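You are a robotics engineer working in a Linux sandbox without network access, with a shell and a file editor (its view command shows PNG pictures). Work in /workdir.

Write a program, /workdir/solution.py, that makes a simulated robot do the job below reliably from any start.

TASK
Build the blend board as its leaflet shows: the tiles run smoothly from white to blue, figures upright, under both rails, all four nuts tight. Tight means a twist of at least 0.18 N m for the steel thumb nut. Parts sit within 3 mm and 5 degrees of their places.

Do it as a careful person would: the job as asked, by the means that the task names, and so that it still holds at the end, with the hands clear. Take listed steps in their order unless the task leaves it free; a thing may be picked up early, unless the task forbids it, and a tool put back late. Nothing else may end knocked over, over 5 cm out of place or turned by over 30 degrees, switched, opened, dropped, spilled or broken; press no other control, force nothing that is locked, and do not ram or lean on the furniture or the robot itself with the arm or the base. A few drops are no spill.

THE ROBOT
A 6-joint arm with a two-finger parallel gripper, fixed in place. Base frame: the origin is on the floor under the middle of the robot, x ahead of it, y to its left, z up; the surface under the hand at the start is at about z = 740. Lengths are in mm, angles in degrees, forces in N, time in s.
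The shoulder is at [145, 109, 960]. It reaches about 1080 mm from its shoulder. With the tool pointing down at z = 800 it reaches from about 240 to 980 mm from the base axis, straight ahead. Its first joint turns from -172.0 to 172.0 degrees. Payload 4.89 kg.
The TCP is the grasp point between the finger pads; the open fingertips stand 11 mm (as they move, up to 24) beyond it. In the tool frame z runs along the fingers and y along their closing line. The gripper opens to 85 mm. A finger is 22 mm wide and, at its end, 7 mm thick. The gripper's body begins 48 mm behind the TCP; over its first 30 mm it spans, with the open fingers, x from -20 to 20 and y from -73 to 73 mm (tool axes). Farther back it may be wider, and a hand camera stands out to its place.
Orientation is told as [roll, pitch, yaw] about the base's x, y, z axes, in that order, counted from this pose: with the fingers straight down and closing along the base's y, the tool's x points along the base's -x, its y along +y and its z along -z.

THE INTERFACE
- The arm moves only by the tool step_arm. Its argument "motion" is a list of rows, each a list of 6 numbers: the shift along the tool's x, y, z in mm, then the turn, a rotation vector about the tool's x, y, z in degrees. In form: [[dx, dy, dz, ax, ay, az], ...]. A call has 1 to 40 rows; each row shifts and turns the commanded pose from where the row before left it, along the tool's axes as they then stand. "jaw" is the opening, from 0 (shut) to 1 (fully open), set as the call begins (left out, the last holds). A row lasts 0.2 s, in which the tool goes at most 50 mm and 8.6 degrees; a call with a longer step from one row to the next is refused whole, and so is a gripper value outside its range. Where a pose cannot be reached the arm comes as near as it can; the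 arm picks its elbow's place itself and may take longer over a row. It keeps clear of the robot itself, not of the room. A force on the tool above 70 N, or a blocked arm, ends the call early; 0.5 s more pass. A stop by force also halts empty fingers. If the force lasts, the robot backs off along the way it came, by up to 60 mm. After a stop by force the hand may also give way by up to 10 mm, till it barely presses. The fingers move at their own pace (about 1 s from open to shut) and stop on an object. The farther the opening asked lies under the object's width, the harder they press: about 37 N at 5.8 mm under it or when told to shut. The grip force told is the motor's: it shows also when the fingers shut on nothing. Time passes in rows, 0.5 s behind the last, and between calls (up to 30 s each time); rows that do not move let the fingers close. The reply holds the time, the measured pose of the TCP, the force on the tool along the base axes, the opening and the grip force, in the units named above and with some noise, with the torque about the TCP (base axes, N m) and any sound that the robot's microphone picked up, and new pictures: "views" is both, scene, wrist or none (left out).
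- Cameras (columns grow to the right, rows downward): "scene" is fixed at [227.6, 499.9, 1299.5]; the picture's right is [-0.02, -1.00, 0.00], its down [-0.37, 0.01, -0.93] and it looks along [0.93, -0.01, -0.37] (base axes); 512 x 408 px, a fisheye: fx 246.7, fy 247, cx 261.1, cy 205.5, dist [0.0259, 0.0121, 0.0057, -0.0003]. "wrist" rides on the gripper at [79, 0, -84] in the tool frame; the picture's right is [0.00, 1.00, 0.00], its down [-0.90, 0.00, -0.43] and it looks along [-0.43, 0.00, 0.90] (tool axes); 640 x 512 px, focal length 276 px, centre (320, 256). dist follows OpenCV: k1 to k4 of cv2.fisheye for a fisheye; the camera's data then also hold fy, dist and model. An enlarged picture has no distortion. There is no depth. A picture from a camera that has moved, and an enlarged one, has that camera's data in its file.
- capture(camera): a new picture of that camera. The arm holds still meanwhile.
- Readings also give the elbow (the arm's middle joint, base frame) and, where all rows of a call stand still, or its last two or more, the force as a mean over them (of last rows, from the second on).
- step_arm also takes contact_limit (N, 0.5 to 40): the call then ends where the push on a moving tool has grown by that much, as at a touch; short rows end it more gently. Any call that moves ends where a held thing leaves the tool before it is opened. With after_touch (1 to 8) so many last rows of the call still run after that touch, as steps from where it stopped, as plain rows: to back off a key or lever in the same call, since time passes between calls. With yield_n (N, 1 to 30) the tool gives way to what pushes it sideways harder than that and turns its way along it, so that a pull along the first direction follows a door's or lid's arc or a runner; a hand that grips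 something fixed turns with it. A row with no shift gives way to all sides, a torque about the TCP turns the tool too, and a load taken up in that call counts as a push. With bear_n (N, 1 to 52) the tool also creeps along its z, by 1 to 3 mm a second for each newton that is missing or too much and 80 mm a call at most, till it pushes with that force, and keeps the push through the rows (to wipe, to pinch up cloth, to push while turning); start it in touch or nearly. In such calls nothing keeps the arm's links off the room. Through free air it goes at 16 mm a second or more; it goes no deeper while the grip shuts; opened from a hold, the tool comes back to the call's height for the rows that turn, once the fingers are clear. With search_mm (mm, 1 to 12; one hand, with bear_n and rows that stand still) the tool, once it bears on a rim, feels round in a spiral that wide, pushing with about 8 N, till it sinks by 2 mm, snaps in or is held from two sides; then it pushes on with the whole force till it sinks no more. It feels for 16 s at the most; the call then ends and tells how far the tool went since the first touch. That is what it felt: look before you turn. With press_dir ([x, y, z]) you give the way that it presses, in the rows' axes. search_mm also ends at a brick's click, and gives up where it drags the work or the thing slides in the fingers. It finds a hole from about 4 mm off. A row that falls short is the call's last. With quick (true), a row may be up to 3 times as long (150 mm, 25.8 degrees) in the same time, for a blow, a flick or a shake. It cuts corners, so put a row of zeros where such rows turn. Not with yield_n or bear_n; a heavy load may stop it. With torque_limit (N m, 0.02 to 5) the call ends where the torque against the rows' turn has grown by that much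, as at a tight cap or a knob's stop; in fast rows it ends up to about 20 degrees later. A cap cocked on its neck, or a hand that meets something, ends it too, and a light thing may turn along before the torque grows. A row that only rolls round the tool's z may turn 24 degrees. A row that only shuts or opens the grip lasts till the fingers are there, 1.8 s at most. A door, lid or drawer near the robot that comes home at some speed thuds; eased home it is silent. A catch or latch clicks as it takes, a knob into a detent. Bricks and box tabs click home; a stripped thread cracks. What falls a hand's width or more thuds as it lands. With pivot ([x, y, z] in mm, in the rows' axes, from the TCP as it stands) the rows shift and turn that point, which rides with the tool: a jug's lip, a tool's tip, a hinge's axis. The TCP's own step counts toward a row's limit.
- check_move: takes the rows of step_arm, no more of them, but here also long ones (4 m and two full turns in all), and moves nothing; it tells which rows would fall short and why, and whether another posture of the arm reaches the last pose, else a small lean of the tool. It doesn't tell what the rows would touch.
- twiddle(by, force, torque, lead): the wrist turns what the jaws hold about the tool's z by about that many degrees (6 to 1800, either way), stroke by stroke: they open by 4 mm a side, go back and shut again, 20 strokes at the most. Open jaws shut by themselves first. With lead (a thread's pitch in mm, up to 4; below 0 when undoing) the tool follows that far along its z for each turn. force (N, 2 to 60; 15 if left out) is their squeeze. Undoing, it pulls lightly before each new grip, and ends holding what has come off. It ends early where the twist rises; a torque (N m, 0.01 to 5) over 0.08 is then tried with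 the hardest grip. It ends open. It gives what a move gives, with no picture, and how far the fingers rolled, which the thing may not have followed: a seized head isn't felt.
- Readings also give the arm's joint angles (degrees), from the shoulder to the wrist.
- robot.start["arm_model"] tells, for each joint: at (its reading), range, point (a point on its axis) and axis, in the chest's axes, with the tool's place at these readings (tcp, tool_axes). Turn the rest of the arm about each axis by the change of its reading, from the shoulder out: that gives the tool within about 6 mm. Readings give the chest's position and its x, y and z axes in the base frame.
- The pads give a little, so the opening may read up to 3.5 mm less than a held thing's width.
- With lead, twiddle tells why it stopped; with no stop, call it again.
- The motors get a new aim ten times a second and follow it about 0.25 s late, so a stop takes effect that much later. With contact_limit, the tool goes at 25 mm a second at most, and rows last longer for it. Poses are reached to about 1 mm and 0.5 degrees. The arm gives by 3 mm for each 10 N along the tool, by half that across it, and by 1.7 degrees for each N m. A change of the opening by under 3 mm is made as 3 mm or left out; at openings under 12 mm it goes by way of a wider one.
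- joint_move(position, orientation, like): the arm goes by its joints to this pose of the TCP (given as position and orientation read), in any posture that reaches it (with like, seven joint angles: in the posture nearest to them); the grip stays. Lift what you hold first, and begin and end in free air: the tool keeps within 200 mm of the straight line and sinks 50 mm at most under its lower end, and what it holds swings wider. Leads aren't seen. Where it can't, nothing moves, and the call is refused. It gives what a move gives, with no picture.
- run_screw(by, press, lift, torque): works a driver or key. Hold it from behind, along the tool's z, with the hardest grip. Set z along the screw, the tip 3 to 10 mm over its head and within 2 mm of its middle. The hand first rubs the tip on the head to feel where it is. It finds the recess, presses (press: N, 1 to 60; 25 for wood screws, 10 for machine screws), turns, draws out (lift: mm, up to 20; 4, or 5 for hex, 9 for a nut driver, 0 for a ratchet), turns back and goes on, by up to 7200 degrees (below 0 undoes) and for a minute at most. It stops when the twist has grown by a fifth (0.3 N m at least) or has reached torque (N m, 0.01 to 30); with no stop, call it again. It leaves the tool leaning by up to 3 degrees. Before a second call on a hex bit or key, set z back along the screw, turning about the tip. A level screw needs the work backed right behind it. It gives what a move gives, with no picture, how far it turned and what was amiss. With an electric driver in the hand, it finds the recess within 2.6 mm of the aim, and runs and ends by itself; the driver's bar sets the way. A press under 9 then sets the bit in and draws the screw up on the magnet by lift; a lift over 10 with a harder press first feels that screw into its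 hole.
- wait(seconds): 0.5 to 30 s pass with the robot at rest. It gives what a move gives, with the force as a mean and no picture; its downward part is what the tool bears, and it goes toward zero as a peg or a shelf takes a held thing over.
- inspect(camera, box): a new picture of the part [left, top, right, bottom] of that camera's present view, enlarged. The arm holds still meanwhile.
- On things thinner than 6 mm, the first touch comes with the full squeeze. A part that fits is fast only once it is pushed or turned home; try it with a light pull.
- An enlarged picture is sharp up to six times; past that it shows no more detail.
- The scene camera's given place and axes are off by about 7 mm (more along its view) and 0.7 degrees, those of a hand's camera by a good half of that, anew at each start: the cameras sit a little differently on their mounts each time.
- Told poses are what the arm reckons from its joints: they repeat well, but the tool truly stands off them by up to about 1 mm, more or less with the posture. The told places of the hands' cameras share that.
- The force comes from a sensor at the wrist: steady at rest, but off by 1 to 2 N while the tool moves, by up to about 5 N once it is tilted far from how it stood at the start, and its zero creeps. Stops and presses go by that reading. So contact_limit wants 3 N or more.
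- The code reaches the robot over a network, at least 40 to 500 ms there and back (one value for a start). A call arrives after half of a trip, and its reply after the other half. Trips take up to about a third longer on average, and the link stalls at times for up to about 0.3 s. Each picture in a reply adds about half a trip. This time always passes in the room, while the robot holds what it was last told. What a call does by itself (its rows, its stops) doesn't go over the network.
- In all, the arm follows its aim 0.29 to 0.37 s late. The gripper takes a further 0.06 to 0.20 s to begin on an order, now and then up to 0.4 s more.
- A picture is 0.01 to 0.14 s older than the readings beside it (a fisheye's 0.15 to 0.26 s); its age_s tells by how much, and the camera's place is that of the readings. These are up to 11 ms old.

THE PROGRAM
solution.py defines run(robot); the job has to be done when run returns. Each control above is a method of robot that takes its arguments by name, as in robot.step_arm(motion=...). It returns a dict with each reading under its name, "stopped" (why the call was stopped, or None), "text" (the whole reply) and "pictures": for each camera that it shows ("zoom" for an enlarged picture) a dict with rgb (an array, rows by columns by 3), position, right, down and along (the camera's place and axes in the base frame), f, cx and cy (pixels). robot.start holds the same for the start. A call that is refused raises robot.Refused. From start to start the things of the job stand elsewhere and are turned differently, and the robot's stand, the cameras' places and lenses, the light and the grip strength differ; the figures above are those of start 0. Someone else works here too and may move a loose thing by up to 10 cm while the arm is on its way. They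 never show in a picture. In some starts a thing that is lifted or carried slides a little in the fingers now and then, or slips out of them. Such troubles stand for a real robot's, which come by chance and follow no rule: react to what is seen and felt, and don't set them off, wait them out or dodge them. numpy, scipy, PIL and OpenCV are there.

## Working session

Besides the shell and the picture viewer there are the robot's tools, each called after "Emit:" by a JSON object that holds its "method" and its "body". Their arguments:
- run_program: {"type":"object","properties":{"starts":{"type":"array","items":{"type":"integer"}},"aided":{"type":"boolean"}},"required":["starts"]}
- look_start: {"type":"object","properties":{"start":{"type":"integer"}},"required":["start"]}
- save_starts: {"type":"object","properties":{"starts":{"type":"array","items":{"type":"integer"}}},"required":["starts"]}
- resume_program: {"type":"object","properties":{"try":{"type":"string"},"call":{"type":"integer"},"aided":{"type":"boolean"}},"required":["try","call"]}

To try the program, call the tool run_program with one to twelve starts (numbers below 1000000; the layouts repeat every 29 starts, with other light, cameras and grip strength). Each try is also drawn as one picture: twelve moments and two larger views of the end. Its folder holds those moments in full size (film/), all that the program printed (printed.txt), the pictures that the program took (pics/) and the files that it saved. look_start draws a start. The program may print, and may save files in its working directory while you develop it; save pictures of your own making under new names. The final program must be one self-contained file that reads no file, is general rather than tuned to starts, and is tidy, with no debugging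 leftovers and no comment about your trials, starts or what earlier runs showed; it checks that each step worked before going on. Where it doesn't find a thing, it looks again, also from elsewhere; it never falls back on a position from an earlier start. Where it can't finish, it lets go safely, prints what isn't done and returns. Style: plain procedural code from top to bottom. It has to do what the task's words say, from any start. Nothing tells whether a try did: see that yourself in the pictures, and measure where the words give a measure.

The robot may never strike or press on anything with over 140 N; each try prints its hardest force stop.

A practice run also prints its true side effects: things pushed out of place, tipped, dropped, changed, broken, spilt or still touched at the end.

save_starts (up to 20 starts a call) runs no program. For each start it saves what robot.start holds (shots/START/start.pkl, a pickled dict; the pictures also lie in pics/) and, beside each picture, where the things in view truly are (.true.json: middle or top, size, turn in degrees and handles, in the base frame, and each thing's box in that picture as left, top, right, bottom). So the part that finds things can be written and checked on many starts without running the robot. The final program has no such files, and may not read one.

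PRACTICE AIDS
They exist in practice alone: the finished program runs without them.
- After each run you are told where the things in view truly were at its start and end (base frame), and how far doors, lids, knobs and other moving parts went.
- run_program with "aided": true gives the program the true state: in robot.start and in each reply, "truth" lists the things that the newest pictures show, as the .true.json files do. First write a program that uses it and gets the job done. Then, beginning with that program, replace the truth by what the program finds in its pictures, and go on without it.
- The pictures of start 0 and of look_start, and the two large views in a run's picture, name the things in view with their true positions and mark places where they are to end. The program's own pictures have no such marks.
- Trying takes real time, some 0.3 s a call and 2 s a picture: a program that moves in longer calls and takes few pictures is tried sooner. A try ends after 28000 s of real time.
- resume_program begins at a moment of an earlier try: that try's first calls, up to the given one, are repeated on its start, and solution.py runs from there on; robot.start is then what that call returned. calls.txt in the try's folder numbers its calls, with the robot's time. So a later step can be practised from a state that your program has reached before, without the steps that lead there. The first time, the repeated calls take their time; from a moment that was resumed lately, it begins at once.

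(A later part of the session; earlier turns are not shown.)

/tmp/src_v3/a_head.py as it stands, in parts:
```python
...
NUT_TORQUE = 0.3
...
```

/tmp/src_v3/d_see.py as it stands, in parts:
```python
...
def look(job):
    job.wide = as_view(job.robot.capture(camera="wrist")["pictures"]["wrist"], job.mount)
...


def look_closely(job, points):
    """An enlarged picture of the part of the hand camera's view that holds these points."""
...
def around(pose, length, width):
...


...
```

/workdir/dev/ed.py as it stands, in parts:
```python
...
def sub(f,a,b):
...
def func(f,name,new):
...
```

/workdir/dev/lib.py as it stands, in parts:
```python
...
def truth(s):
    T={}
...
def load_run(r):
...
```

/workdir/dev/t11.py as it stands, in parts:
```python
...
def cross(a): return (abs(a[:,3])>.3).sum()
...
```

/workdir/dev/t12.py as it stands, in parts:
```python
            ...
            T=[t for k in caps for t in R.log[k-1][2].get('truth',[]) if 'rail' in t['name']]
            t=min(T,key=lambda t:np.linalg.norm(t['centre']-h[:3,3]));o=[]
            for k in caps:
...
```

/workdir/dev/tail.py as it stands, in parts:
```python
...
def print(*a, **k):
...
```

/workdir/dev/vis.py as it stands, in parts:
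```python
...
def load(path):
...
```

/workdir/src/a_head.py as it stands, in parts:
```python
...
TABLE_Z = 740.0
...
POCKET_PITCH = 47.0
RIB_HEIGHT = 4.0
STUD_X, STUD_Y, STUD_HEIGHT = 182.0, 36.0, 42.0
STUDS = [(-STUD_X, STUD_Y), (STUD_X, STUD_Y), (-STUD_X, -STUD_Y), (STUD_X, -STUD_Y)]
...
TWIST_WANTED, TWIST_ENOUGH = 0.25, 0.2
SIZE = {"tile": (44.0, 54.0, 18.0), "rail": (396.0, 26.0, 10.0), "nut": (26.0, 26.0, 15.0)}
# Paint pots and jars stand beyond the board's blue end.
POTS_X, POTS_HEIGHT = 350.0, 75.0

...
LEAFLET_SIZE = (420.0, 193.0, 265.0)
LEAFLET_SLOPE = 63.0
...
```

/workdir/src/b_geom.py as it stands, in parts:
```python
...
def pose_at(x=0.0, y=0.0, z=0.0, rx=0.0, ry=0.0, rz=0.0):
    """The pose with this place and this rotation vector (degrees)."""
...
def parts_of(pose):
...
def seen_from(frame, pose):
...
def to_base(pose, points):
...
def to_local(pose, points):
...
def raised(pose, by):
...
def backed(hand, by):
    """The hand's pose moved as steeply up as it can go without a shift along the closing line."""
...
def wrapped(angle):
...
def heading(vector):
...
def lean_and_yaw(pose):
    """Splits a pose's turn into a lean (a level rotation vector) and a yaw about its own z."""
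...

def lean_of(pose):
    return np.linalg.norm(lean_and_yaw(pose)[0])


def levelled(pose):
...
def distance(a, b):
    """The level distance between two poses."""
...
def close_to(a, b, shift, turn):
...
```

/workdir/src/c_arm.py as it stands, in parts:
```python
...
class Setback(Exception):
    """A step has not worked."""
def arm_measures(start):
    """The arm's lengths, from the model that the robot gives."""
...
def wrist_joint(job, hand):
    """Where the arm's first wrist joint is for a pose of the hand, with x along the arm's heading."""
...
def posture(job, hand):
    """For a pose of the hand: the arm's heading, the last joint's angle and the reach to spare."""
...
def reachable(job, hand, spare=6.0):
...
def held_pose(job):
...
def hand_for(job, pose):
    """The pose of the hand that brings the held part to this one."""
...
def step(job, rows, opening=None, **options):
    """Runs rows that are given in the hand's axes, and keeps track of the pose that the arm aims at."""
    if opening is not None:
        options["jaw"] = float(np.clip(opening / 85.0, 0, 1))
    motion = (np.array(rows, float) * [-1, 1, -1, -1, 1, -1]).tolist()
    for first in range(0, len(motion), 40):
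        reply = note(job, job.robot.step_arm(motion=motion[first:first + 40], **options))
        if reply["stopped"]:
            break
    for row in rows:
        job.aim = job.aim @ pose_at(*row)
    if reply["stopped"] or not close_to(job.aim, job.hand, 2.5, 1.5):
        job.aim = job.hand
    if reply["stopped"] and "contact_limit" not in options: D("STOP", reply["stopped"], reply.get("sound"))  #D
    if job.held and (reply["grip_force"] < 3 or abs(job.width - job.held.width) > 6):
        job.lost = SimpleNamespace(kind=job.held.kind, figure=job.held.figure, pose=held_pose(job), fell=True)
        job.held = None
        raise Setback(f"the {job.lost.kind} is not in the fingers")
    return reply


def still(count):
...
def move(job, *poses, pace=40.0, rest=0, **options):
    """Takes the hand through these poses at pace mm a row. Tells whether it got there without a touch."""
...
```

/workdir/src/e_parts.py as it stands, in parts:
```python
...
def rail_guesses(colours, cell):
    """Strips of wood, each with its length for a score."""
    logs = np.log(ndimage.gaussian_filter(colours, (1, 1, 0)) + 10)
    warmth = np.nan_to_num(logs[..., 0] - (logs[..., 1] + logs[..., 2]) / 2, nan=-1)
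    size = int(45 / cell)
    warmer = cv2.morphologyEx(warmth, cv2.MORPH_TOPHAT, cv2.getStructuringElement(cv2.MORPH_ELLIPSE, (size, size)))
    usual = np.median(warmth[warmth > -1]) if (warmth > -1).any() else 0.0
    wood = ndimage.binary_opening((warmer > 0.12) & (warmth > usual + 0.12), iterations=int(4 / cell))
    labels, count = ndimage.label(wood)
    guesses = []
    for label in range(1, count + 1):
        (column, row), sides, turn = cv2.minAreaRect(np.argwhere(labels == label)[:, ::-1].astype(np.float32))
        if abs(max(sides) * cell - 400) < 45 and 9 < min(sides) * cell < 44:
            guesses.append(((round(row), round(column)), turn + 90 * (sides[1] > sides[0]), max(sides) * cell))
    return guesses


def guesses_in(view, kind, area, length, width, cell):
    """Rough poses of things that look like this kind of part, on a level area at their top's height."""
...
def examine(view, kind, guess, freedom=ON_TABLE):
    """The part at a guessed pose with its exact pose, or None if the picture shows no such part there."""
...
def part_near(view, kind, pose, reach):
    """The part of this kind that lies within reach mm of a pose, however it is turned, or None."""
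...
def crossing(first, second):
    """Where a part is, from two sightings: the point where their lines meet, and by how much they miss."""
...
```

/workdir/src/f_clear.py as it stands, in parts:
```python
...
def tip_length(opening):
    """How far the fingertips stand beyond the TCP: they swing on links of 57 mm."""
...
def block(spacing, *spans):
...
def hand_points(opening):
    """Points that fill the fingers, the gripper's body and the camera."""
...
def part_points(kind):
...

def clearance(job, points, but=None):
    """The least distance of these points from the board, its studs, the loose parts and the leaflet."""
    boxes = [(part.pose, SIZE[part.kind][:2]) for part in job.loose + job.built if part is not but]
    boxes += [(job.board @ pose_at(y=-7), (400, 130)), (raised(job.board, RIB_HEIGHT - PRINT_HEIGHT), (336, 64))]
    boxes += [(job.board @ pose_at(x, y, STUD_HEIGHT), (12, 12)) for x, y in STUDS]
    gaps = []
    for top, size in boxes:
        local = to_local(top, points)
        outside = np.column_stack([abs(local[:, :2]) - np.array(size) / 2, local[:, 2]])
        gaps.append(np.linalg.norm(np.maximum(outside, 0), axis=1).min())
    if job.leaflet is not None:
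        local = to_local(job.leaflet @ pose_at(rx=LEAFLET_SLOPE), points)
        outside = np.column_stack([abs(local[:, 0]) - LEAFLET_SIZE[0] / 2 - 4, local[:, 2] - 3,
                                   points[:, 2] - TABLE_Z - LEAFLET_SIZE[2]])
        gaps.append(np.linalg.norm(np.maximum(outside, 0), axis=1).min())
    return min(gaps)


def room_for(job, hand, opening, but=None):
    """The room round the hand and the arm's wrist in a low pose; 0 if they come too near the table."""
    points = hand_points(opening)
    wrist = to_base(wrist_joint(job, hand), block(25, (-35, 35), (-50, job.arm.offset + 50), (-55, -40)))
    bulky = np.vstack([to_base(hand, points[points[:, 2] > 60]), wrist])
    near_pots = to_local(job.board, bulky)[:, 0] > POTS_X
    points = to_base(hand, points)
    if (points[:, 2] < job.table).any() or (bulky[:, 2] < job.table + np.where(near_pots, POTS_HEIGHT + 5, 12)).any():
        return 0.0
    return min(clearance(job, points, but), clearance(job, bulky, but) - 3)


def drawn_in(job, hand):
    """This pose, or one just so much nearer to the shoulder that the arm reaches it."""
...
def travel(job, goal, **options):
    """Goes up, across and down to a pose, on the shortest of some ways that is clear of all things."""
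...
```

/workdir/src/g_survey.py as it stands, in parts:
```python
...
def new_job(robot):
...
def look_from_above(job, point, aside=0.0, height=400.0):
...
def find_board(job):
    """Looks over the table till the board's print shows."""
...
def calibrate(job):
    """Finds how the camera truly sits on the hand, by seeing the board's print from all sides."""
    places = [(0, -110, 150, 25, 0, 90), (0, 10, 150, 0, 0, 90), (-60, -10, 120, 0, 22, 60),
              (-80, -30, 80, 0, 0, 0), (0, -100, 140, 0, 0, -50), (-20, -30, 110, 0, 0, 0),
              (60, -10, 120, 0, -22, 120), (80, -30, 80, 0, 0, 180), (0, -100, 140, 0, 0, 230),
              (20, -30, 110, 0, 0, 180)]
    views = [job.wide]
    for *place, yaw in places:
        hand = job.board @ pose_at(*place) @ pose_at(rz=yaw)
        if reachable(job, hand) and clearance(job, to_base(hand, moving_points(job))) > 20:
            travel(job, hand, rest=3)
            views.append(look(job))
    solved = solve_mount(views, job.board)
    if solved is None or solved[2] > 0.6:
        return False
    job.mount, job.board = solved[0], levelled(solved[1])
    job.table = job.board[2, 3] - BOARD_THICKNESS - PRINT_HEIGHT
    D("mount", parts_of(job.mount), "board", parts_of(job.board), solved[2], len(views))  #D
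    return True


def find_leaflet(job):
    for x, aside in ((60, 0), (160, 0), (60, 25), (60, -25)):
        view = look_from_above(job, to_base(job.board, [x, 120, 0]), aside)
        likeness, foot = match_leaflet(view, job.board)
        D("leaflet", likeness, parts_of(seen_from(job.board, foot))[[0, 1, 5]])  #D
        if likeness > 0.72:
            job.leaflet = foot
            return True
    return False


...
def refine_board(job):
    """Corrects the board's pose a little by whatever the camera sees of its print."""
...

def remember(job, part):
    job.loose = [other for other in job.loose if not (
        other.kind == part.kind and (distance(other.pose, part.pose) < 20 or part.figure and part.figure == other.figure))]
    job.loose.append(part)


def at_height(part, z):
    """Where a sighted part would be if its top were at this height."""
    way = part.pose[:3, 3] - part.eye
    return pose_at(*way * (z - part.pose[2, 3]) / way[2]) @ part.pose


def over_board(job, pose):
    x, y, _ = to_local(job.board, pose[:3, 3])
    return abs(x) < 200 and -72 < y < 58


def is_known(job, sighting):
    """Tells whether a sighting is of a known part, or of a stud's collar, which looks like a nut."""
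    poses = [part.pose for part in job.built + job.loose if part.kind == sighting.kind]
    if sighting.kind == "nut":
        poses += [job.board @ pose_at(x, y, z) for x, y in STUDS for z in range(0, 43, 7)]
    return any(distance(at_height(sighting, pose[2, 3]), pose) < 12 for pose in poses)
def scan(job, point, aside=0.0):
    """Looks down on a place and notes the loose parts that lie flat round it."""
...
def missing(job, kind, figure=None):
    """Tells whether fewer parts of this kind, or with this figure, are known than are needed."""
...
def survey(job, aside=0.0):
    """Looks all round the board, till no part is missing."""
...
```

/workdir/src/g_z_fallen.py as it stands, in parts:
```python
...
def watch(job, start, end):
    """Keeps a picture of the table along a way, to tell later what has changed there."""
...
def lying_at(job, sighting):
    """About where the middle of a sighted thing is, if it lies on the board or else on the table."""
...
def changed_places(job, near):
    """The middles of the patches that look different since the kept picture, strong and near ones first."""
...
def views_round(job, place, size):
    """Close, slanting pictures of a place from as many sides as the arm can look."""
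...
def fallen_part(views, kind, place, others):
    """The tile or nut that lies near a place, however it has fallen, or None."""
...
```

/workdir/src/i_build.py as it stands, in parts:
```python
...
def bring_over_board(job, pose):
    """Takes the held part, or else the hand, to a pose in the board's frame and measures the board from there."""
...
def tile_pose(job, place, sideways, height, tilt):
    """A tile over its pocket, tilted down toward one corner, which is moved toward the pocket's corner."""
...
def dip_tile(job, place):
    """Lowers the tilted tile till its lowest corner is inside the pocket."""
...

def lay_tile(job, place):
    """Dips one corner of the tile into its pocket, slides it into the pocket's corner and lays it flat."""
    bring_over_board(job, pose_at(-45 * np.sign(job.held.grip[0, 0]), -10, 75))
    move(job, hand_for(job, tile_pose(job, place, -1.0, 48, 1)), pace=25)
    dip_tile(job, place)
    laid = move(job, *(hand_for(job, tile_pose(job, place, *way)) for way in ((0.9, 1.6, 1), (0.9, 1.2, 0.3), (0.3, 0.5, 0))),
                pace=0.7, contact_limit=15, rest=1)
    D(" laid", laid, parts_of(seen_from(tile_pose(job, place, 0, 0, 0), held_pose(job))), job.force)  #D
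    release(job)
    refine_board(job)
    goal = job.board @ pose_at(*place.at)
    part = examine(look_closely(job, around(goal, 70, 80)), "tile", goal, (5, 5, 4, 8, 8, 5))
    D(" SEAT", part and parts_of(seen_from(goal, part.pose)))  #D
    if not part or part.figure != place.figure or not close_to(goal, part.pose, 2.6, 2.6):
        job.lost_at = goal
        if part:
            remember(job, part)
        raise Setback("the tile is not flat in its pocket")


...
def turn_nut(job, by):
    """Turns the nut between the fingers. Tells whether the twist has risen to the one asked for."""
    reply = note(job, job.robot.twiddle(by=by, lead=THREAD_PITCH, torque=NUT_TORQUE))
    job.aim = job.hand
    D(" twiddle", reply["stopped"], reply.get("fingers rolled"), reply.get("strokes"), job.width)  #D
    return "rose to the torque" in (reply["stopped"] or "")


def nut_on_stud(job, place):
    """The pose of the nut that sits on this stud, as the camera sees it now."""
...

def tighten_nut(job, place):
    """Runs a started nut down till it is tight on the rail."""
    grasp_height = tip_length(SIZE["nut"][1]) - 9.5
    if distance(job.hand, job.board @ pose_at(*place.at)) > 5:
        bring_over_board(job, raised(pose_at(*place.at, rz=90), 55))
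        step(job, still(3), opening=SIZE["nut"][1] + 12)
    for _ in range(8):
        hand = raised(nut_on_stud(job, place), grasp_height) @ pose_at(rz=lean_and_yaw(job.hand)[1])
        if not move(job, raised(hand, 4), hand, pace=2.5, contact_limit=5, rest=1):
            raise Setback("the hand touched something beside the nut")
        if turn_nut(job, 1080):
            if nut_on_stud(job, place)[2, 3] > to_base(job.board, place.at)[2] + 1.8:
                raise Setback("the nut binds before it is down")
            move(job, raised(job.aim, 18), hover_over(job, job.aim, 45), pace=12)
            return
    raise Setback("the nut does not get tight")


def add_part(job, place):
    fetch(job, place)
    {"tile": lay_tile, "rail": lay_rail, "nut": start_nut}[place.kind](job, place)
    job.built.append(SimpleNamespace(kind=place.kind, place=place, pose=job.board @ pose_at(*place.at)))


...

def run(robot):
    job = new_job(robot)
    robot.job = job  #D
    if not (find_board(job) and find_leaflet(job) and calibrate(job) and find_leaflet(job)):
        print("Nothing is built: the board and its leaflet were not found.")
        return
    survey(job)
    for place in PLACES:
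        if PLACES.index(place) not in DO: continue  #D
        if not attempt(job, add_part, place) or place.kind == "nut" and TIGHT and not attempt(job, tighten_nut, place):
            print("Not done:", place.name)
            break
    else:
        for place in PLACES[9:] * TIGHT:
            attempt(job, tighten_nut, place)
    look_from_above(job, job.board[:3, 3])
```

View /tmp/a.png

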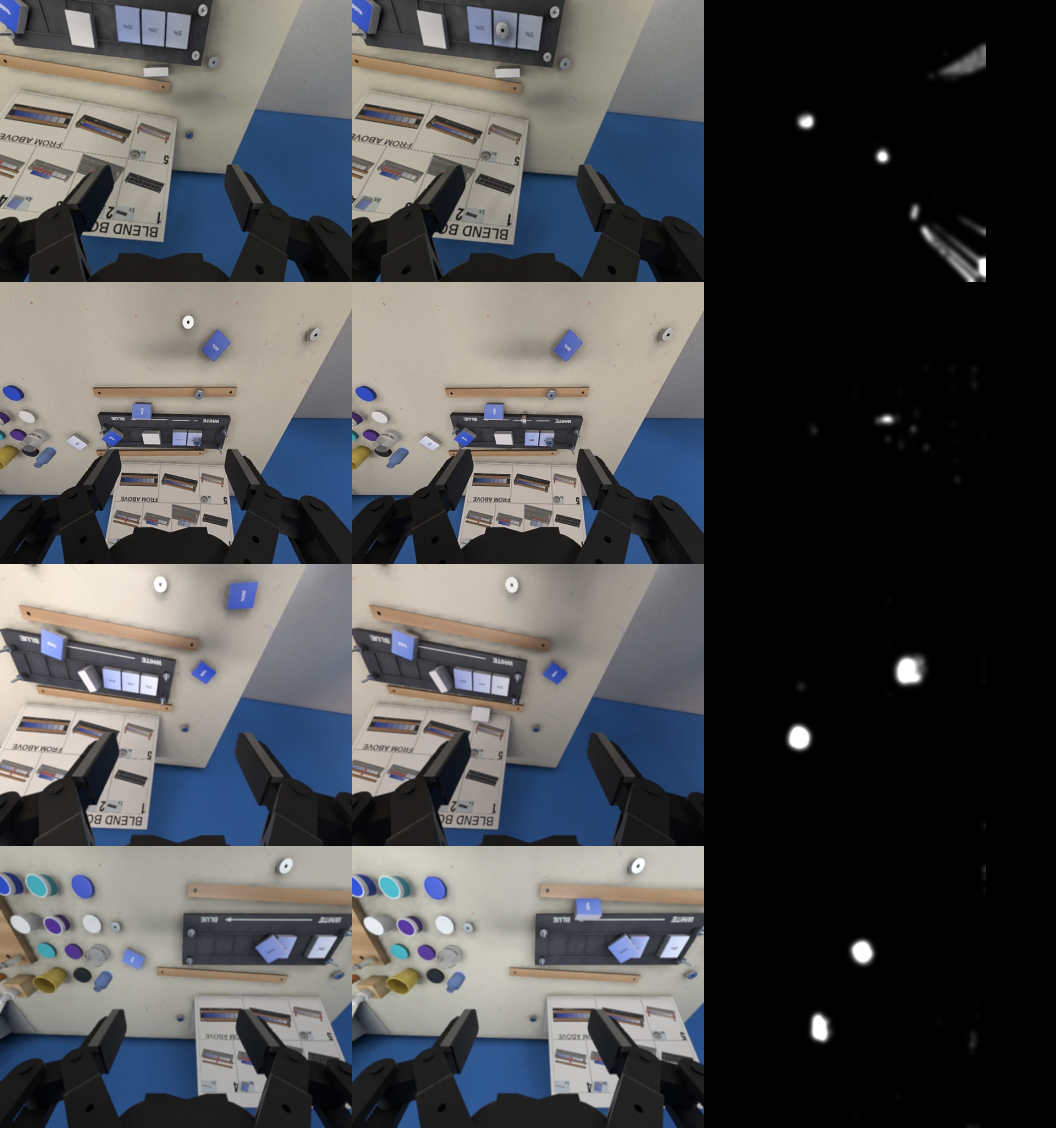

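```bash
cd /workdir && sed -i 's/^            t=min(T,key/            if not T: print(r,"none",caps); continue\n            t=min(T,key/' dev/t12.py && python3 dev/t12.py
```

```text
runs/011_start5 none []
012_start6 0 745.0 0 [-2.  3.] [[(1, -3, 378)]]
013_start12 180 745.0 4 [35.  1.] [[(3, 1, 379)], [(2, 0, 379)], [(3, -1, 379)]]
013_start12 0 745.0 4 [-0. -0.] [[(2, 0, 379)], [(1, 0, 379)], [(1, -5, 369)]]
013_start13 0 745.0 0 [-0.  1.] [[(0, -1, 378)], [(1, 2, 376)], [(1, -12, 358)]]
013_start16 90 793.0 0 [-23.   1.] [[(0, -2, 442)], [], []]
013_start17 0 745.0 2 [-0. -0.] [[(1, -1, 378)], [(0, 2, 377)], [(0, -10, 360)]]
013_start17 180 745.0 1 [-37.  -0.] [[(-1, 1, 378)], [(-1, 1, 378)], []]
013_start18 0 745.0 9 [-1.  1.] [[(1, 0, 378)], [(1, 2, 378)], [(3, -3, 378)]]
013_start18 0 745.0 5 [-0. -0.] [[(1, -1, 378)], [(1, 2, 375)], [(1, -1, 379)]]
```

View /tmp/a.png

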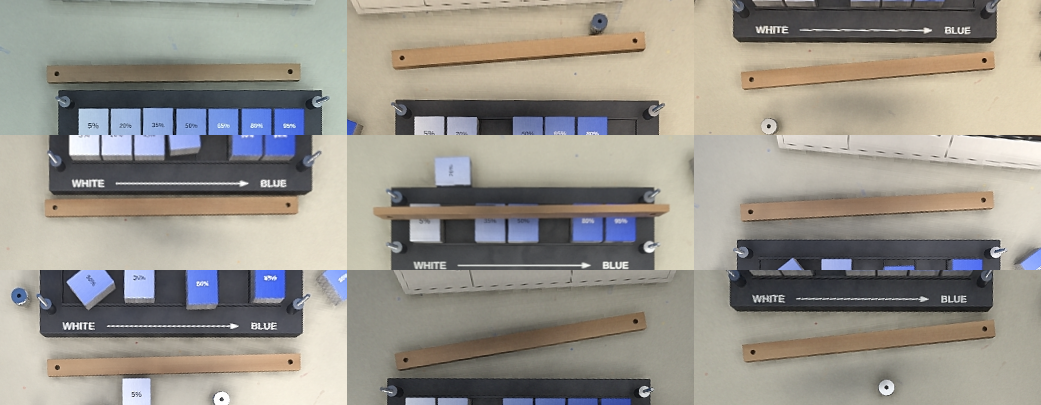

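```bash
cd /workdir && cat > src/h_pick.py <<'E'


# ---------------------------------------------------------------- taking and putting down

def grasp_of(kind, width, floor, yaw, pitch=0, roll=0, along=0, depth=5.0):
    """A way to grip a part, with the lowest corner of the fingertips floor mm over its underside.

    Only a square grip suits the board. The others reach farther, or into tighter places; their
    detours tell how often the part must then be put down, in the pose rest, and gripped anew.
    """
    tip, (_, across, height) = tip_length(width), SIZE[kind]
    hand = pose_at(x=along, rz=yaw) @ pose_at(rx=roll) @ pose_at(ry=pitch) @ pose_at(z=tip - depth)
    corners = [[x, y * (width / 2 + 8), -tip] for x in (-11, 11) for y in (-1, 1)]
    hand = raised(hand, floor - height - to_base(hand, corners)[:, 2].min())
    square = pitch == 0 and along == 0 and width == across and (kind == "nut" or yaw % 180 == 0)
    askew = 0 if kind == "nut" else abs(wrapped(4 * yaw)) / 4
    return SimpleNamespace(hand=hand, width=width, along=along, detours=int(not square), rest=pose_at(z=height),
                           cost=60 * (not square) + 0.4 * abs(pitch) + 2.5 * abs(roll) + abs(along) / 5 + 2 * askew)


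def turning_grasp(kind, width, yaw, pitch):
    """A way to grip a part that lies upside down, so as to stand it on its edge."""
    length, across, height = SIZE[kind]
    grasp = grasp_of(kind, width, 2.0, yaw, pitch, depth=7.0)
    grasp.hand = pose_at(z=-height, ry=180) @ grasp.hand
    standing = pose_at(ry=pitch - 90 * np.sign(pitch)) @ np.linalg.inv(grasp.hand)
    shift = [0, 0, (length + across - width) / 2] - to_base(standing, [0, 0, -height / 2])
    grasp.rest, grasp.detours, grasp.cost = pose_at(*shift) @ standing, 2, grasp.cost + 200
    return grasp


PITCHES = (0, 8, -8, 16, -16, 24, -24, 32, -32, 40, -38, 46, 52, 56)
TILE_SIDES = [(90 * side, SIZE["tile"][1 - side % 2]) for side in range(4)]
GRASPS = {
    "tile": [grasp_of("tile", width, 3.0 if pitch else 6.5, yaw + askew, pitch)
             for yaw, width in TILE_SIDES for askew in (0, 9, -9) for pitch in PITCHES]
    + [turning_grasp("tile", width, yaw, pitch) for yaw, width in TILE_SIDES for pitch in (52, -38)],
    "nut": [grasp_of("nut", SIZE["nut"][1], 3.0, yaw, pitch) for yaw in range(0, 360, 12) for pitch in PITCHES]
    + [turning_grasp("nut", SIZE["nut"][1], yaw, pitch) for yaw in range(0, 360, 12) for pitch in (52, -38)],
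    "rail": [grasp_of("rail", SIZE["rail"][1], 1.5 if roll else 2.0, yaw, pitch, roll, along)
             for yaw in (0, 180) for roll in (0, 2, -2, 4, -4, 6, -6, 8, -8, 10, -10)
             for along, pitch in ((0, 0), (0, 16), (0, -16), (0, 32), (60, 0), (-60, 0), (120, 0), (-120, 0))]}


def hover_over(job, hand, height):
    return drawn_in(job, raised(hand, height))


def just_over(part, hand):
    """The pose from which the fingers go down round a part."""
    return backed(hand, 42 if part.fallen else 24)


def best_grasp(job, part, shunned=()):
    """The plainest grip on a part that the arm reaches with room for the hand, or None."""
    best, least = None, np.inf
    for grasp in sorted(GRASPS[part.kind], key=lambda grasp: grasp.cost):
        hand = part.pose @ grasp.hand
        cost = grasp.cost + 0.6 * lean_of(hand)
        if cost > least or lean_of(hand) > 58 or any(close_to(hand, other, 15, 25) for other in shunned):
            continue
        if reachable(job, hand) and reachable(job, just_over(part, hand)):
            room = room_for(job, hand, grasp.width + 5, but=part)
            cost += abs(posture(job, hand)[1]) / 30 + 100 / max(room - 0.7, 0.1) ** 0.8
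            if room > 1 and cost < least:
                best, least = grasp, cost
                job.gap = room  #D
    return best


def look_before_taking(job, part, grasp):
    """Measures a part's pose from over its grip: a rail by its two holes, a small part from two places."""
    length, width, height = SIZE[part.kind]
    sightings = []
    for ahead, above in ((-50, 170),) if part.kind == "rail" else ((30, 90), (0, 45)):
        hand = hover_over(job, part.pose @ pose_at(x=-grasp.along) @ grasp.hand @ pose_at(x=ahead), above)
        if sightings:
            move(job, hand, rest=2)
        else:
            travel(job, hand, rest=2, opening=85)
        view = look(job) if part.kind == "rail" else look_closely(job, around(part.pose, length + 36, width + 36))
        seen = part_near(view, part.kind, part.pose, 18)
        if not seen or seen.figure != part.figure:
            lose(job, part, fallen=False)
            raise Setback(f"the {part.kind} is not where it was")
        back = heading(part.pose[:3, 0]) - heading(seen.pose[:3, 0])
        part.pose = seen.pose @ pose_at(rz={"tile": 0, "rail": 180 * round(back / 180), "nut": back}[part.kind])
        sightings.append(seen)
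    if len(sightings) == 2:
        point, miss = crossing(*sightings)
        D(" sight", [s.score for s in sightings], "dz", point[2] - job.table - height, "miss", miss)  #D
        if miss < 2 and point[2] > job.table + height + 4:
            part.pose[:3, 3] = point


def drag(job, part):
    """Slides a part that is hemmed in toward free room, with the shut fingertips on its top."""
    points = to_base(part.pose, part_points(part.kind))
    middle = points.mean(0)
    upper = points[points[:, 2] >= middle[2]]
    way = max((pose_at(rz=turn)[:3, 0] for turn in range(0, 360, 15)),
              key=lambda way: sum(clearance(job, upper + reach * way, but=part) for reach in (5, 15, 25)))
    top = pose_at(*middle[:2], points[:, 2].max(), rz=heading(middle - job.arm.shoulder))
    hands = [top @ pose_at(ry=-lean) @ pose_at(z=tip_length(0), rz=yaw)
             for lean in (0, 15, 30) for yaw in (0, 45, -45, 90, -90)]
    for hand in hands:
        poses = [raised(hand, 15), hand, pose_at(*25 * way) @ hand]
        if all(reachable(job, pose) and room_for(job, pose, 0, but=part) > 1 for pose in poses):
            travel(job, poses[0], opening=0, rest=6)
            if not move(job, raised(hand, -10), pace=1, contact_limit=3):
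                move(job, pose_at(*25 * way) @ job.aim, pace=2, bear_n=6)
            D(" drag", to_local(job.board, job.board[:3, 3] + way), parts_of(seen_from(hand, job.hand)), job.force)  #D
            move(job, raised(job.aim, 20), pace=8)
            return


def choose_grasp(job, part):
    """The grip for a part, after a fresh look at it."""
    for _ in range(3):
        grasp, planned = best_grasp(job, part, job.shunned), part.pose
        if grasp is None:
            if part.fallen:
                drag(job, part)
            job.shunned = []
            lose(job, part, fallen=True)
            raise Setback(f"there is no room to grip the {part.kind}")
        D("take", part.kind, part.figure, to_local(job.board, part.pose[:3, 3]), "tilt", lean_of(part.pose), "lean", lean_of(grasp.hand), lean_of(part.pose @ grasp.hand), "w", grasp.width, "det", grasp.detours, "gap", job.gap, posture(job, part.pose @ grasp.hand)[1:])  #D
        if not part.fallen:
            look_before_taking(job, part, grasp)
        if close_to(planned, part.pose, 4, 3):
            break
    return grasp


def reach_down(job, part, hand):
    """Lowers the open fingers round a part. A rail is so thin that they feel for what it lies on."""
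    if part.kind != "rail":
        move(job, hand, pace=2, contact_limit=4, rest=1)
        return close_to(hand, job.hand, 3.5, 3)
    if not move(job, raised(hand, 4), pace=2, contact_limit=4):
        return False
    if not move(job, raised(hand, -6), pace=0.6, contact_limit=3, rest=1):
        floor = to_local(part.pose, to_base(job.hand, hand_points(job.width)))[:, 2].min()
        D(" floor", floor + SIZE["rail"][2], job.force)  #D
        part.pose = raised(part.pose, floor + SIZE["rail"][2])
        hand = raised(job.hand, 2.0)
    return move(job, hand, rest=1)


def squared(grip, kind):
    """A part's pose in the hand once the pads have centred it and turned its sides flat to them."""
    grip = grip.copy()
    if kind == "nut":
        across = np.array([0, 1, 0]) - grip[1, 2] * grip[:3, 2]
    else:
        across = max((sign * grip[:3, axis] for axis in (0, 1) for sign in (1, -1)), key=lambda way: way[1])
    grip[:3, :3] = Rotation.from_rotvec(np.cross(across, [0, 1, 0])).as_matrix() @ grip[:3, :3]
    grip[1, 3] = 0
    return grip


def shut_on(job, part, grasp):
    """Shuts the fingers and tells whether they hold the part."""
    part.detours = 1 if part.kind == "rail" and part.fallen else grasp.detours
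    part.rest = grasp.rest
    for width in (grasp.width, SIZE["rail"][2]) if part.kind == "rail" and part.fallen else (grasp.width,):
        step(job, still(5), opening=width - 8)
        D(" shut", job.width)  #D
        if abs(job.width - width) < 3.5:
            part.width, part.grip = width, squared(seen_from(job.hand, part.pose), part.kind)
            if width < grasp.width:
                # This rail stands on its edge. Put down aslant, it sinks flat as the fingers open.
                part.grip = part.grip @ pose_at(z=-8, rx=35)
            forget(job, part)
            job.held, job.shunned = part, []
            return True
    return False


def take(job, part):
    """Grips a part and lifts it a little."""
    grasp = choose_grasp(job, part)
    hand = part.pose @ grasp.hand
    opening = grasp.width + np.clip(3 + room_for(job, hand, grasp.width + 5, but=part), 5, 10)
    if part.fallen:
        travel(job, just_over(part, hand), opening=opening, rest=3)
    else:
        move(job, hover_over(job, hand, 45), just_over(part, hand), opening=opening, rest=3)
    if not (reach_down(job, part, hand) and shut_on(job, part, grasp)):
        D(" missed", parts_of(seen_from(hand, job.hand)), job.force)  #D
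        job.shunned.append(hand)
        lose(job, part, part.fallen)
        step(job, still(3), opening=opening)
        move(job, just_over(part, hand), pace=10)
        raise Setback(f"the fingers did not get round the {part.kind}")
    if not move(job, just_over(part, hand), pace=5, contact_limit=15):
        lose(job, part, fallen=True)
        release(job)
        raise Setback(f"the {part.kind} is caught")


def release(job):
    opening, job.held = job.held.width + 10, None
    step(job, still(4), opening=opening)
    move(job, backed(job.aim, 18), drawn_in(job, backed(job.aim, 45)), pace=12, rest=2)


def free_spots(job):
    """The held part as it would lie on the table before the board, where it can be gripped better."""
    held, spots = job.held, []
    outline = to_base(held.rest, part_points(held.kind))
    yaw = lean_and_yaw(job.hand)[1] - lean_and_yaw(hand_for(job, held.rest))[1] - heading(job.board[:3, 0])
    turns = (0, 15, -15, 30, -30, 60, -60, 90, -90, 135, -135, 180)
    if held.kind == "rail":
        yaw, turns = 180 * round(yaw / 180), (0, 8, -8, 16, -16)
    for x in range(-240, 241, 30):
        for y in range(-300, -109, 15):
            spot = job.board @ pose_at(x, y, job.table - job.board[2, 3], rz=yaw)
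            room = clearance(job, to_base(spot, outline))
            if room > 10 and abs(x) + SIZE[held.kind][0] / 2 < 270:
                spots.append((distance(spot, job.hand) / 30 - min(room, 55), spot))
    for _, spot in sorted(spots, key=lambda item: item[0]):
        for turned in (spot @ pose_at(rz=turn) for turn in turns):
            part = SimpleNamespace(kind=held.kind, figure=held.figure, pose=turned @ held.rest,
                                   fallen=held.detours > 1)
            hand = hand_for(job, part.pose)
            if (reachable(job, hand, 30) and room_for(job, hand, held.width + 10) > 10
                    and clearance(job, to_base(turned, outline)) > 10):
                grasp = best_grasp(job, part)
                if grasp and grasp.detours < max(held.detours, 1):
                    yield part


def lower_to(job, pose):
    """Lowers the held part gently. Tells whether it has got about as far as this pose."""
    hand = hand_for(job, pose)
    travel(job, raised(hand, 24))
    if move(job, raised(hand, 6), pace=4, contact_limit=4):
        move(job, raised(hand, -1), pace=1, contact_limit=4, rest=1)
    D(" put down", to_local(job.board, pose[:3, 3])[:2], lean_of(hand), job.hand[2, 3] - hand[2, 3], job.force)  #D
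    return close_to(hand, job.hand, 10, 4)


def put_down(job):
    """Leaves the held part on a free spot of the table, or else where it was taken."""
    tried = []
    for part in free_spots(job):
        if any(distance(part.pose, pose) < 70 for pose in tried):
            continue
        tried.append(part.pose)
        if lower_to(job, part.pose):
            if part.fallen:
                lose(job, part, fallen=True)
            else:
                remember(job, part)
            release(job)
            return
    lower_to(job, job.held.pose)
    lose(job, job.held, fallen=True)
    release(job)
    raise Setback("there is no free spot on the table")


def seek(job, place, near):
    """A loose part that suits a place. One that has gone astray is looked for, and taken, before the others."""
    def suiting():
        return [part for part in job.loose if (part.kind, part.figure) == (place.kind, place.figure)]

    if job.lost:
        find_lost(job)
    for aside in (0, 30, -30):
        if not suiting():
            survey(job, aside)
    if not suiting():
        raise Setback(f"no {place.kind} for it is to be seen")
    return min(suiting(), key=lambda part: (not part.fallen, not over_board(job, part.pose), distance(part.pose, near)))


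def fetch(job, place):
    """Ends with the part for a place in the hand, in a grip that suits the board."""
    near = job.board @ pose_at(*place.at)
    for _ in range(4):
        part = seek(job, place, near)
        watch(job, part.pose, job.board @ pose_at(*place.at))
        take(job, part)
        if not job.held.detours:
            return
        put_down(job)
        near = job.hand
    raise Setback(f"the {place.kind} cannot be gripped squarely")
E
cat >> src/g_z_fallen.py <<'E'


def fallen_rail(job, place):
    """The rail that lies near a place, however it has fallen, by its ends as seen from two places; or None."""
    area = pose_at(*place[:2, 3], job.table + 35, rz=heading(place[:3, 0]))
    outward = pose_at(rz=heading(place[:3, 3] - job.arm.shoulder))[:3, 0]
    sightings = []
    for ahead in (30, -30, -90, -150):
        view = look_from_above(job, place[:3, 3] + ahead * outward, height=450)
        strips = [SimpleNamespace(kind="rail", pose=guess, length=length, eye=view.camera[:3, 3])
                  for guess, length in guesses_in(view, "rail", area, 800, 620, 2.0)]
        strips = [strip for strip in strips if not is_known(job, strip)]
        if strips:
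            strip = min(strips, key=lambda strip: distance(strip.pose, place))
            half = np.sign(strip.pose[:3, 0] @ area[:3, 0]) * strip.length / 2
            sightings.append([SimpleNamespace(pose=strip.pose @ pose_at(x=x), eye=strip.eye) for x in (-half, half)])
    if len(sightings) < 2:
        return None
    (start, _), (end, _) = map(crossing, sightings[0], sightings[-1])
    length = np.linalg.norm(end - start)
    slope = np.degrees(np.arcsin((end - start)[2] / length))
    pose = pose_at(*(start + end) / 2, rz=heading(end - start)) @ pose_at(z=SIZE["rail"][2] / 2, ry=-slope)
    D(" fallen rail", len(sightings), length, slope, to_local(job.board, (start + end) / 2))  #D
    part = SimpleNamespace(kind="rail", pose=pose, figure=None, fallen=True)
    return part if abs(length - SIZE["rail"][0]) < 25 else None


def study(job, lost):
    """Looks from several sides at the places where a lost part may have come to lie."""
    if lost.kind == "rail":
        return fallen_rail(job, lost.pose)
    below = lying_at(job, SimpleNamespace(pose=pose_at(*lost.pose[:3, 3]), eye=raised(lost.pose, 100)[:3, 3]))
    others = [part for part in job.loose + job.built if part.kind == lost.kind]
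    for place in changed_places(job, lost.pose)[:3] + [below]:
        part = fallen_part(views_round(job, place, 90 if lost.kind == "tile" else 70), lost.kind, place, others)
        if part and part.figure in (None, lost.figure):
            part.figure = lost.figure
            return part
    return None


def find_lost(job):
    lost, job.lost = job.lost, None
    if not lost.fallen:
        scan(job, lost.pose[:3, 3])
    part = missing(job, lost.kind, lost.figure) and study(job, lost)
    if part:
        remember(job, part)
    for aside in (0, 40, -40):
        if missing(job, lost.kind, lost.figure):
            scan(job, lost.pose[:3, 3], aside)
E
cat > /tmp/e.py <<'E'
import sys; sys.path.insert(0,'dev')
from ed import *
sub('e_parts.py','< 45 and 9 <','< 60 and 9 <')
func('b_geom.py','lean_of','''
def lean_of(pose):
    return np.degrees(np.arccos(np.clip(pose[2, 2], -1, 1)))
''')
sub('c_arm.py','''        job.lost = SimpleNamespace(kind=job.held.kind, figure=job.held.figure, pose=held_pose(job), fell=True)
''','''        job.held.pose = held_pose(job)
        lose(job, job.held, fallen=True)
''')
func('f_clear.py','clearance','''
def clearance(job, points, but=None):
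    """The least distance of these points from the board, its studs, the loose parts and the leaflet."""
    boxes = [(part.pose, SIZE[part.kind]) for part in job.loose + job.built if part is not but]
    boxes += [(job.board @ pose_at(y=-7), (400, 130, 60)), (raised(job.board, RIB_HEIGHT), (336, 64, 60))]
    boxes += [(job.board @ pose_at(x, y, STUD_HEIGHT), (12, 12, 60)) for x, y in STUDS]
    gaps = []
    for top, size in boxes:
        outside = abs(to_local(top, points) + [0, 0, size[2] / 2]) - np.array(size) / 2
        gaps.append(np.linalg.norm(np.maximum(outside, 0), axis=1).min())
    if job.leaflet is not None:
        local = to_local(job.leaflet @ pose_at(rx=LEAFLET_SLOPE), points)
        outside = np.column_stack([abs(local[:, 0]) - LEAFLET_SIZE[0] / 2 - 4, local[:, 2] - 3,
                                   points[:, 2] - TABLE_Z - LEAFLET_SIZE[2]])
        gaps.append(np.linalg.norm(np.maximum(outside, 0), axis=1).min())
    return min(gaps)
''')
sub('a_head.py','RIB_HEIGHT = 4.0','RIB_HEIGHT = 3.5')
func('g_survey.py','remember','''
def remember(job, part):
    """Notes a loose part, in place of any that was thought to lie there or to bear its figure."""
    for other in job.loose:
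        same_figure = part.figure and part.figure == other.figure
        if same_figure or other.kind == part.kind and close_to(other.pose, part.pose, 15, 360):
            forget(job, other)
    job.loose.append(part)


def forget(job, part):
    job.loose = [other for other in job.loose if other is not part]
    job.built = [other for other in job.built if other is not part]


def lose(job, part, fallen):
    """Notes that a part must be found anew. One that is missed twice in a place may not be lying flat."""
    forget(job, part)
    part.fallen = fallen or any(distance(part.pose, pose) < 25 for pose in job.missed)
    job.missed.append(part.pose)
    job.lost = part
''')
func('i_build.py','lay_tile','''
def is_seated(job, place):
    """Tells whether the camera sees the right tile flat and upright in this pocket."""
    goal = job.board @ pose_at(*place.at)
    part = examine(look_closely(job, around(goal, 70, 80)), "tile", goal, (5, 5, 4, 8, 8, 5))
    D(" SEAT", part and parts_of(seen_from(goal, part.pose)))  #D
    return part and part.figure == place.figure and close_to(goal, part.pose, 2.6, 2.6)


def lay_tile(job, place):
    """Dips one corner of the tile into its pocket, slides it into the pocket's corner and lays it flat."""
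    bring_over_board(job, pose_at(-45 * np.sign(job.held.grip[0, 0]), -10, 75))
    move(job, hand_for(job, tile_pose(job, place, -1.0, 48, 1)), pace=25)
    dip_tile(job, place)
    way = [tile_pose(job, place, *stage) for stage in ((0.9, 1.6, 1), (0.9, 1.2, 0.3), (0.3, 0.5, 0))]
    move(job, *(hand_for(job, pose) for pose in way), pace=0.7, contact_limit=15, rest=1)
    D(" laid", parts_of(seen_from(tile_pose(job, place, 0, 0, 0), held_pose(job))), job.force)  #D
    tile = job.held
    tile.pose = held_pose(job)
    release(job)
    refine_board(job)
    if not is_seated(job, place):
        lose(job, tile, fallen=True)
        raise Setback("the tile is not flat in its pocket")


def check_tile(job, place):
    """Looks whether a tile has stayed in its pocket, and lays it again if it has not."""
    for tile in (part for part in job.built if part.place is place):
        for yaw in (90, 0, 180):
            travel(job, hover_over(job, job.board @ pose_at(*place.at, rz=yaw), 62), opening=85, rest=3)
            refine_board(job)
            if is_seated(job, place):
                return
        lose(job, tile, fallen=True)
    add_part(job, place)
''')
sub('i_build.py','''            release(job)
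            return
        move(job, raised(job.aim, 52''','''            release(job)
            return
        move(job, raised(job.aim, 52''')
sub('i_build.py','torque=NUT_TORQUE','torque=TWIST_WANTED')
func('i_build.py','tighten_nut','''
def reach_round_nut(job, place):
    """Brings the open fingers down round the nut that sits on this stud."""
    if distance(job.hand, job.board @ pose_at(*place.at)) > 5:
        bring_over_board(job, raised(pose_at(*place.at, rz=90), 55))
        step(job, still(3), opening=SIZE["nut"][1] + 12)
    hand = nut_on_stud(job, place) @ pose_at(z=tip_length(SIZE["nut"][1]) - 9.5, rz=lean_and_yaw(job.hand)[1])
    if not move(job, raised(hand, 4), hand, pace=2.5, contact_limit=5, rest=1):
        move(job, raised(job.aim, 18), pace=12)
        raise Setback("the hand touched something beside the nut")


def leave_nut(job, place):
    """Looks whether the nut is down on the rail, and takes the open fingers off it."""
    down = nut_on_stud(job, place)[2, 3] < to_base(job.board, place.at)[2] + 1.8
    move(job, raised(job.aim, 18), hover_over(job, job.aim, 45), pace=12)
    if not down:
        raise Setback("the nut binds before it is down")


def run_nut_down(job, place):
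    for _ in range(8):
        reach_round_nut(job, place)
        if turn_nut(job, 1080):
            leave_nut(job, place)
            return
    raise Setback("the nut does not come down")


def tighten_nut(job, place):
    """Turns a nut on a little at a time, till the wrist measures a twist well over the 0.18 N m asked for."""
    reach_round_nut(job, place)
    zero = np.mean([step(job, still(1))["wrist_torque"][2] for _ in range(5)])
    step(job, still(6), opening=SIZE["nut"][1] - 12)
    twists, most = [0, 0], 0
    while most < TWIST_WANTED and len(twists) < 25:
        twists.append(step(job, [[0, 0, 0, 0, 0, -2]])["wrist_torque"][2] - zero)
        most = max(most, np.mean(twists[-3:]))
    D(" twists", zero, twists[2:], job.force)  #D
    step(job, still(4), opening=SIZE["nut"][1] + 12)
    move(job, job.aim @ pose_at(rz=2 * len(twists[2:])))
    leave_nut(job, place)
    if most < TWIST_ENOUGH:
        raise Setback(f"the twist has come to {most:.2f} N m only")
    print(f"{place.name} holds a twist of {most:.2f} N m.")
''')
sub('i_build.py','SimpleNamespace(kind=place.kind, place=place, pose=job.board @ pose_at(*place.at))','''SimpleNamespace(kind=place.kind, figure=place.figure, place=place,
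                                     pose=job.board @ pose_at(*place.at))''')
func('i_build.py','attempt','''
def get_ready(job):
    if not find_board(job):
        raise Setback("the board is not to be seen")
    if not (find_leaflet(job) and calibrate(job) and find_leaflet(job)):
        raise Setback("the board and its leaflet cannot be measured")
    survey(job)


def withdraw(job):
    if job.board is not None:
        look_from_above(job, job.board[:3, 3])


def attempt(job, name, action, *details):
    """Does a step, beginning it again with an empty hand after a setback. Tells whether it is done."""
    for _ in range(10):
        try:
            if job.held:
                put_down(job)
            action(job, *details)
            return True
        except (Setback, job.robot.Refused) as setback:
            print(f"{name}: {setback}")
    return False
''')
func('i_build.py','run','''
def run(robot):
    job = new_job(robot)
    robot.job = job  #D
    tiles, rails, nuts = ([place for place in PLACES if place.kind == kind] for kind in ("tile", "rail", "nut"))
    steps = [("find the board and its parts", get_ready)]
    steps += [(f"lay {place.name}", add_part, place) for place in tiles]
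    steps += [(f"check {place.name}", check_tile, place) for place in tiles]
    steps += [(f"lay {place.name}", add_part, place) for place in rails]
    for place in nuts:
        steps += [(f"start {place.name}", add_part, place), (f"run {place.name} down", run_nut_down, place)]
    steps += [(f"tighten {place.name}", tighten_nut, place) for place in nuts]
    steps = [s for s in steps if KEEP(s[0])]  #D
    while steps and attempt(job, *steps[0]):
        steps.pop(0)
    attempt(job, "take the hand clear", withdraw)
    if steps:
        print("Not done:", ", ".join(name for name, *_ in steps) + ".")
    else:
        print("The blend board is built.")
''')
E
python3 /tmp/e.py && echo 'KEEP=lambda s:True;DROP=0' > dev/do.py && dev/build.sh dev/tail.py dev/do.py && python3 -m pyflakes solution.py 2>&1 | head; grep -h leaflet runs/01[123]*/log.txt | awk '{print $3}' | sort | head -5 | tr '\n' ' '
cat > dev/t13.py <<'E'
exec(open('dev/lib.py').read())
def D(*a): pass
R=load_run('012_start9')
def mkjob(s):
    d=pickle.load(open(f'shots/{s}/start.pkl','rb'));T=truth(s)
    j=SimpleNamespace(arm=arm_measures(d),built=[],held=None,table=740.,shunned=[])
    b=[t for t in T if t['name']=='blend board'][0];j.board=pose_at(*b['centre'][:2],762.5,rz=b['yaw'])@pose_at(y=7)
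    L=[t for t in T if 'leaflet' in t['name']][0];j.leaflet=pose_at(*L['centre'][:2],740,rz=L['yaw'])@pose_at(y=-96.5)
    j.loose=[SimpleNamespace(kind=k,figure=None,fallen=False,pose=pose_at(*t['centre'][:2],740+SIZE[k][2],rz=t['yaw'])) for t in T for k in SIZE if k in t['name']]
    return j
if len(sys.argv)>1:
  for s in eval(sys.argv[1]):
    j=mkjob(s);o=[];t0=time.time()
    for p in list(j.loose):
        g=best_grasp(j,p)
        if g is None: o.append(f'NONE {p.kind} {to_local(j.board,p.pose[:3,3]).round()}');continue
        if g.detours:
            j.hand=p.pose@g.hand;p.grip=np.linalg.inv(g.hand);p.width=g.width;p.rest=g.rest;p.detours=g.detours;j.held=p;L=j.loose;forget(j,p);gap=j.gap
            q=next(free_spots(j),None);j.loose=L;j.held=None
            o.append(f'{p.kind[0]}{lean_of(g.hand):.0f}/{gap:.0f}'+('' if q else ' NOSPOT'))
        elif j.gap<5: o.append(f'{p.kind[0]}/{j.gap:.0f}')
    print(s,*o,f'({time.time()-t0:.0f}s)',end=' | ')
E
python3 dev/t13.py "range(31)"
```

```text
python3.13: No module named pyflakes
0.79 0.80 0.81 0.83 0.83 Traceback (most recent call last):
  File "/workdir/dev/t13.py", line 13, in <module>
    j=mkjob(s);o=[];t0=time.time()
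  File "/workdir/dev/t13.py", line 8, in mkjob
    L=[t for t in T if 'leaflet' in t['name']][0];j.leaflet=pose_at(*L['centre'][:2],740,rz=L['yaw'])@pose_at(y=-96.5)
      ~~~~~~~~~~~~~~~~~~~~~~~~~~~~~~~~~~~~~~~~^^^
IndexError: list index out of range
```

```bash
cd /workdir && python3 - <<'E'
s=open('dev/t13.py').read()
s=s.replace("""    L=[t for t in T if 'leaflet' in t['name']][0];j.leaflet=pose_at(*L['centre'][:2],740,rz=L['yaw'])@pose_at(y=-96.5)
""","""    L=[t for t in T if 'leaflet' in t['name']];rs=glob.glob(f'runs/01[0-4]_start{s%29}')
    j.leaflet=pose_at(*L[0]['centre'][:2],740,rz=L[0]['yaw'])@pose_at(y=-96.5) if L else load_run(rs[0]).job.leaflet if rs else j.board@pose_at(0,240,-22)
""")
open('dev/t13.py','w').write(s)
E
python3 dev/t13.py "range(31)"; grep -h leaflet runs/01[0-4]*/log.txt | awk '{print $3}' | sort | uniq -c | tr '\n' ' ' | tr -s ' '
```

```text
0 t8/20 n40/16 n8/33 (1s) | 1 t16/26 t8/33 (1s) | 2 (1s) | 3 (1s) | 4 t/3 (1s) | 5 t32/37 t16/40 (1s) | 6 t38/12 t24/9 (1s) | 7 t8/32 n8/22 (1s) | 8 t24/29 (1s) | 9 t8/10 t32/27 t/4 (1s) | 10 t8/18 n16/33 (1s) | 11 t16/40 t40/17 (1s) | 12 t8/57 (1s) | 13 t24/45 n38/35 (1s) | 14 t16/53 (1s) | 15 t16/48 t16/80 (1s) | 16 t16/25 t24/27 t32/28 r/4 n8/40 (1s) | 17 (1s) | 18 t16/51 (1s) | 19 t32/31 t24/20 n24/17 (1s) | 20 NONE tile [367. 154.  -4.] t8/19 n46/10 (1s) | 21 t16/31 (1s) | 22 r/4 n16/16 (1s) | 23 t8/6 r/3 (1s) | 24 t8/58 t8/60 t40/5 (1s) | 25 n24/15 (1s) | 26 t16/18 (1s) | 27 t0/32 t16/58 (1s) | 28 t16/31 t24/30 (1s) | 29 t8/20 n40/16 n8/33 (1s) | 30 t16/21 t8/33 (1s) |  1 0.79 1 0.80 1 0.81 1 0.82 7 0.83 1 0.84 6 0.85 10 0.86 14 0.87 11 0.88 3 0.89 1 0.90 1 0.91 
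```

```bash
cd /workdir && cat > /tmp/e.py <<'E'
import sys; sys.path.insert(0,'dev')
from ed import *
func('f_clear.py','room_for','''
def room_for(job, hand, opening, but=None):
    """The room round the hand and the arm's wrist in a low pose. Room among the pots counts for little."""
    points = hand_points(opening)
    wrist = to_base(wrist_joint(job, hand), block(25, (-35, 35), (-50, job.arm.offset + 50), (-55, -40)))
    bulky = np.vstack([to_base(hand, points[points[:, 2] > 60]), wrist])
    points = to_base(hand, points)
    if points[:, 2].min() < job.table or bulky[:, 2].min() < job.table + 12:
        return 0.0
    room = min(clearance(job, points, but), clearance(job, bulky, but) - 3)
    low = bulky[bulky[:, 2] < job.table + POTS_HEIGHT]
    return min(room, 1 + room / 10) if (to_local(job.board, low)[:, 0] > POTS_X).any() else room
''')
sub('a_head.py','350.0, 75.0','350.0, 80.0')
sub('g_survey.py','for x, aside in ((60, 0), (160, 0), (60, 25), (60, -25)):','for x, aside, least in ((60, 0, 0.72), (160, 0, 0.72), (60, 25, 0.72), (60, -25, 0.72), (60, 0, 0.6)):')
sub('g_survey.py','likeness > 0.72:\n            job.leaflet','likeness > least:\n            job.leaflet')
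E
python3 /tmp/e.py; python3 dev/t13.py "[20,25,17,27,28,10]"; echo 'KEEP=lambda s:not s.startswith(("run","tighten"));DROP=1300' > dev/do.py && dev/build.sh dev/tail.py dev/do.py
```

```text
20 t24/6 t8/19 n46/10 (1s) | 25 n24/15 (1s) | 17 (1s) | 27 t0/32 t16/58 (1s) | 28 t16/31 t24/30 (1s) | 10 t8/18 n16/33 (1s) | 
```

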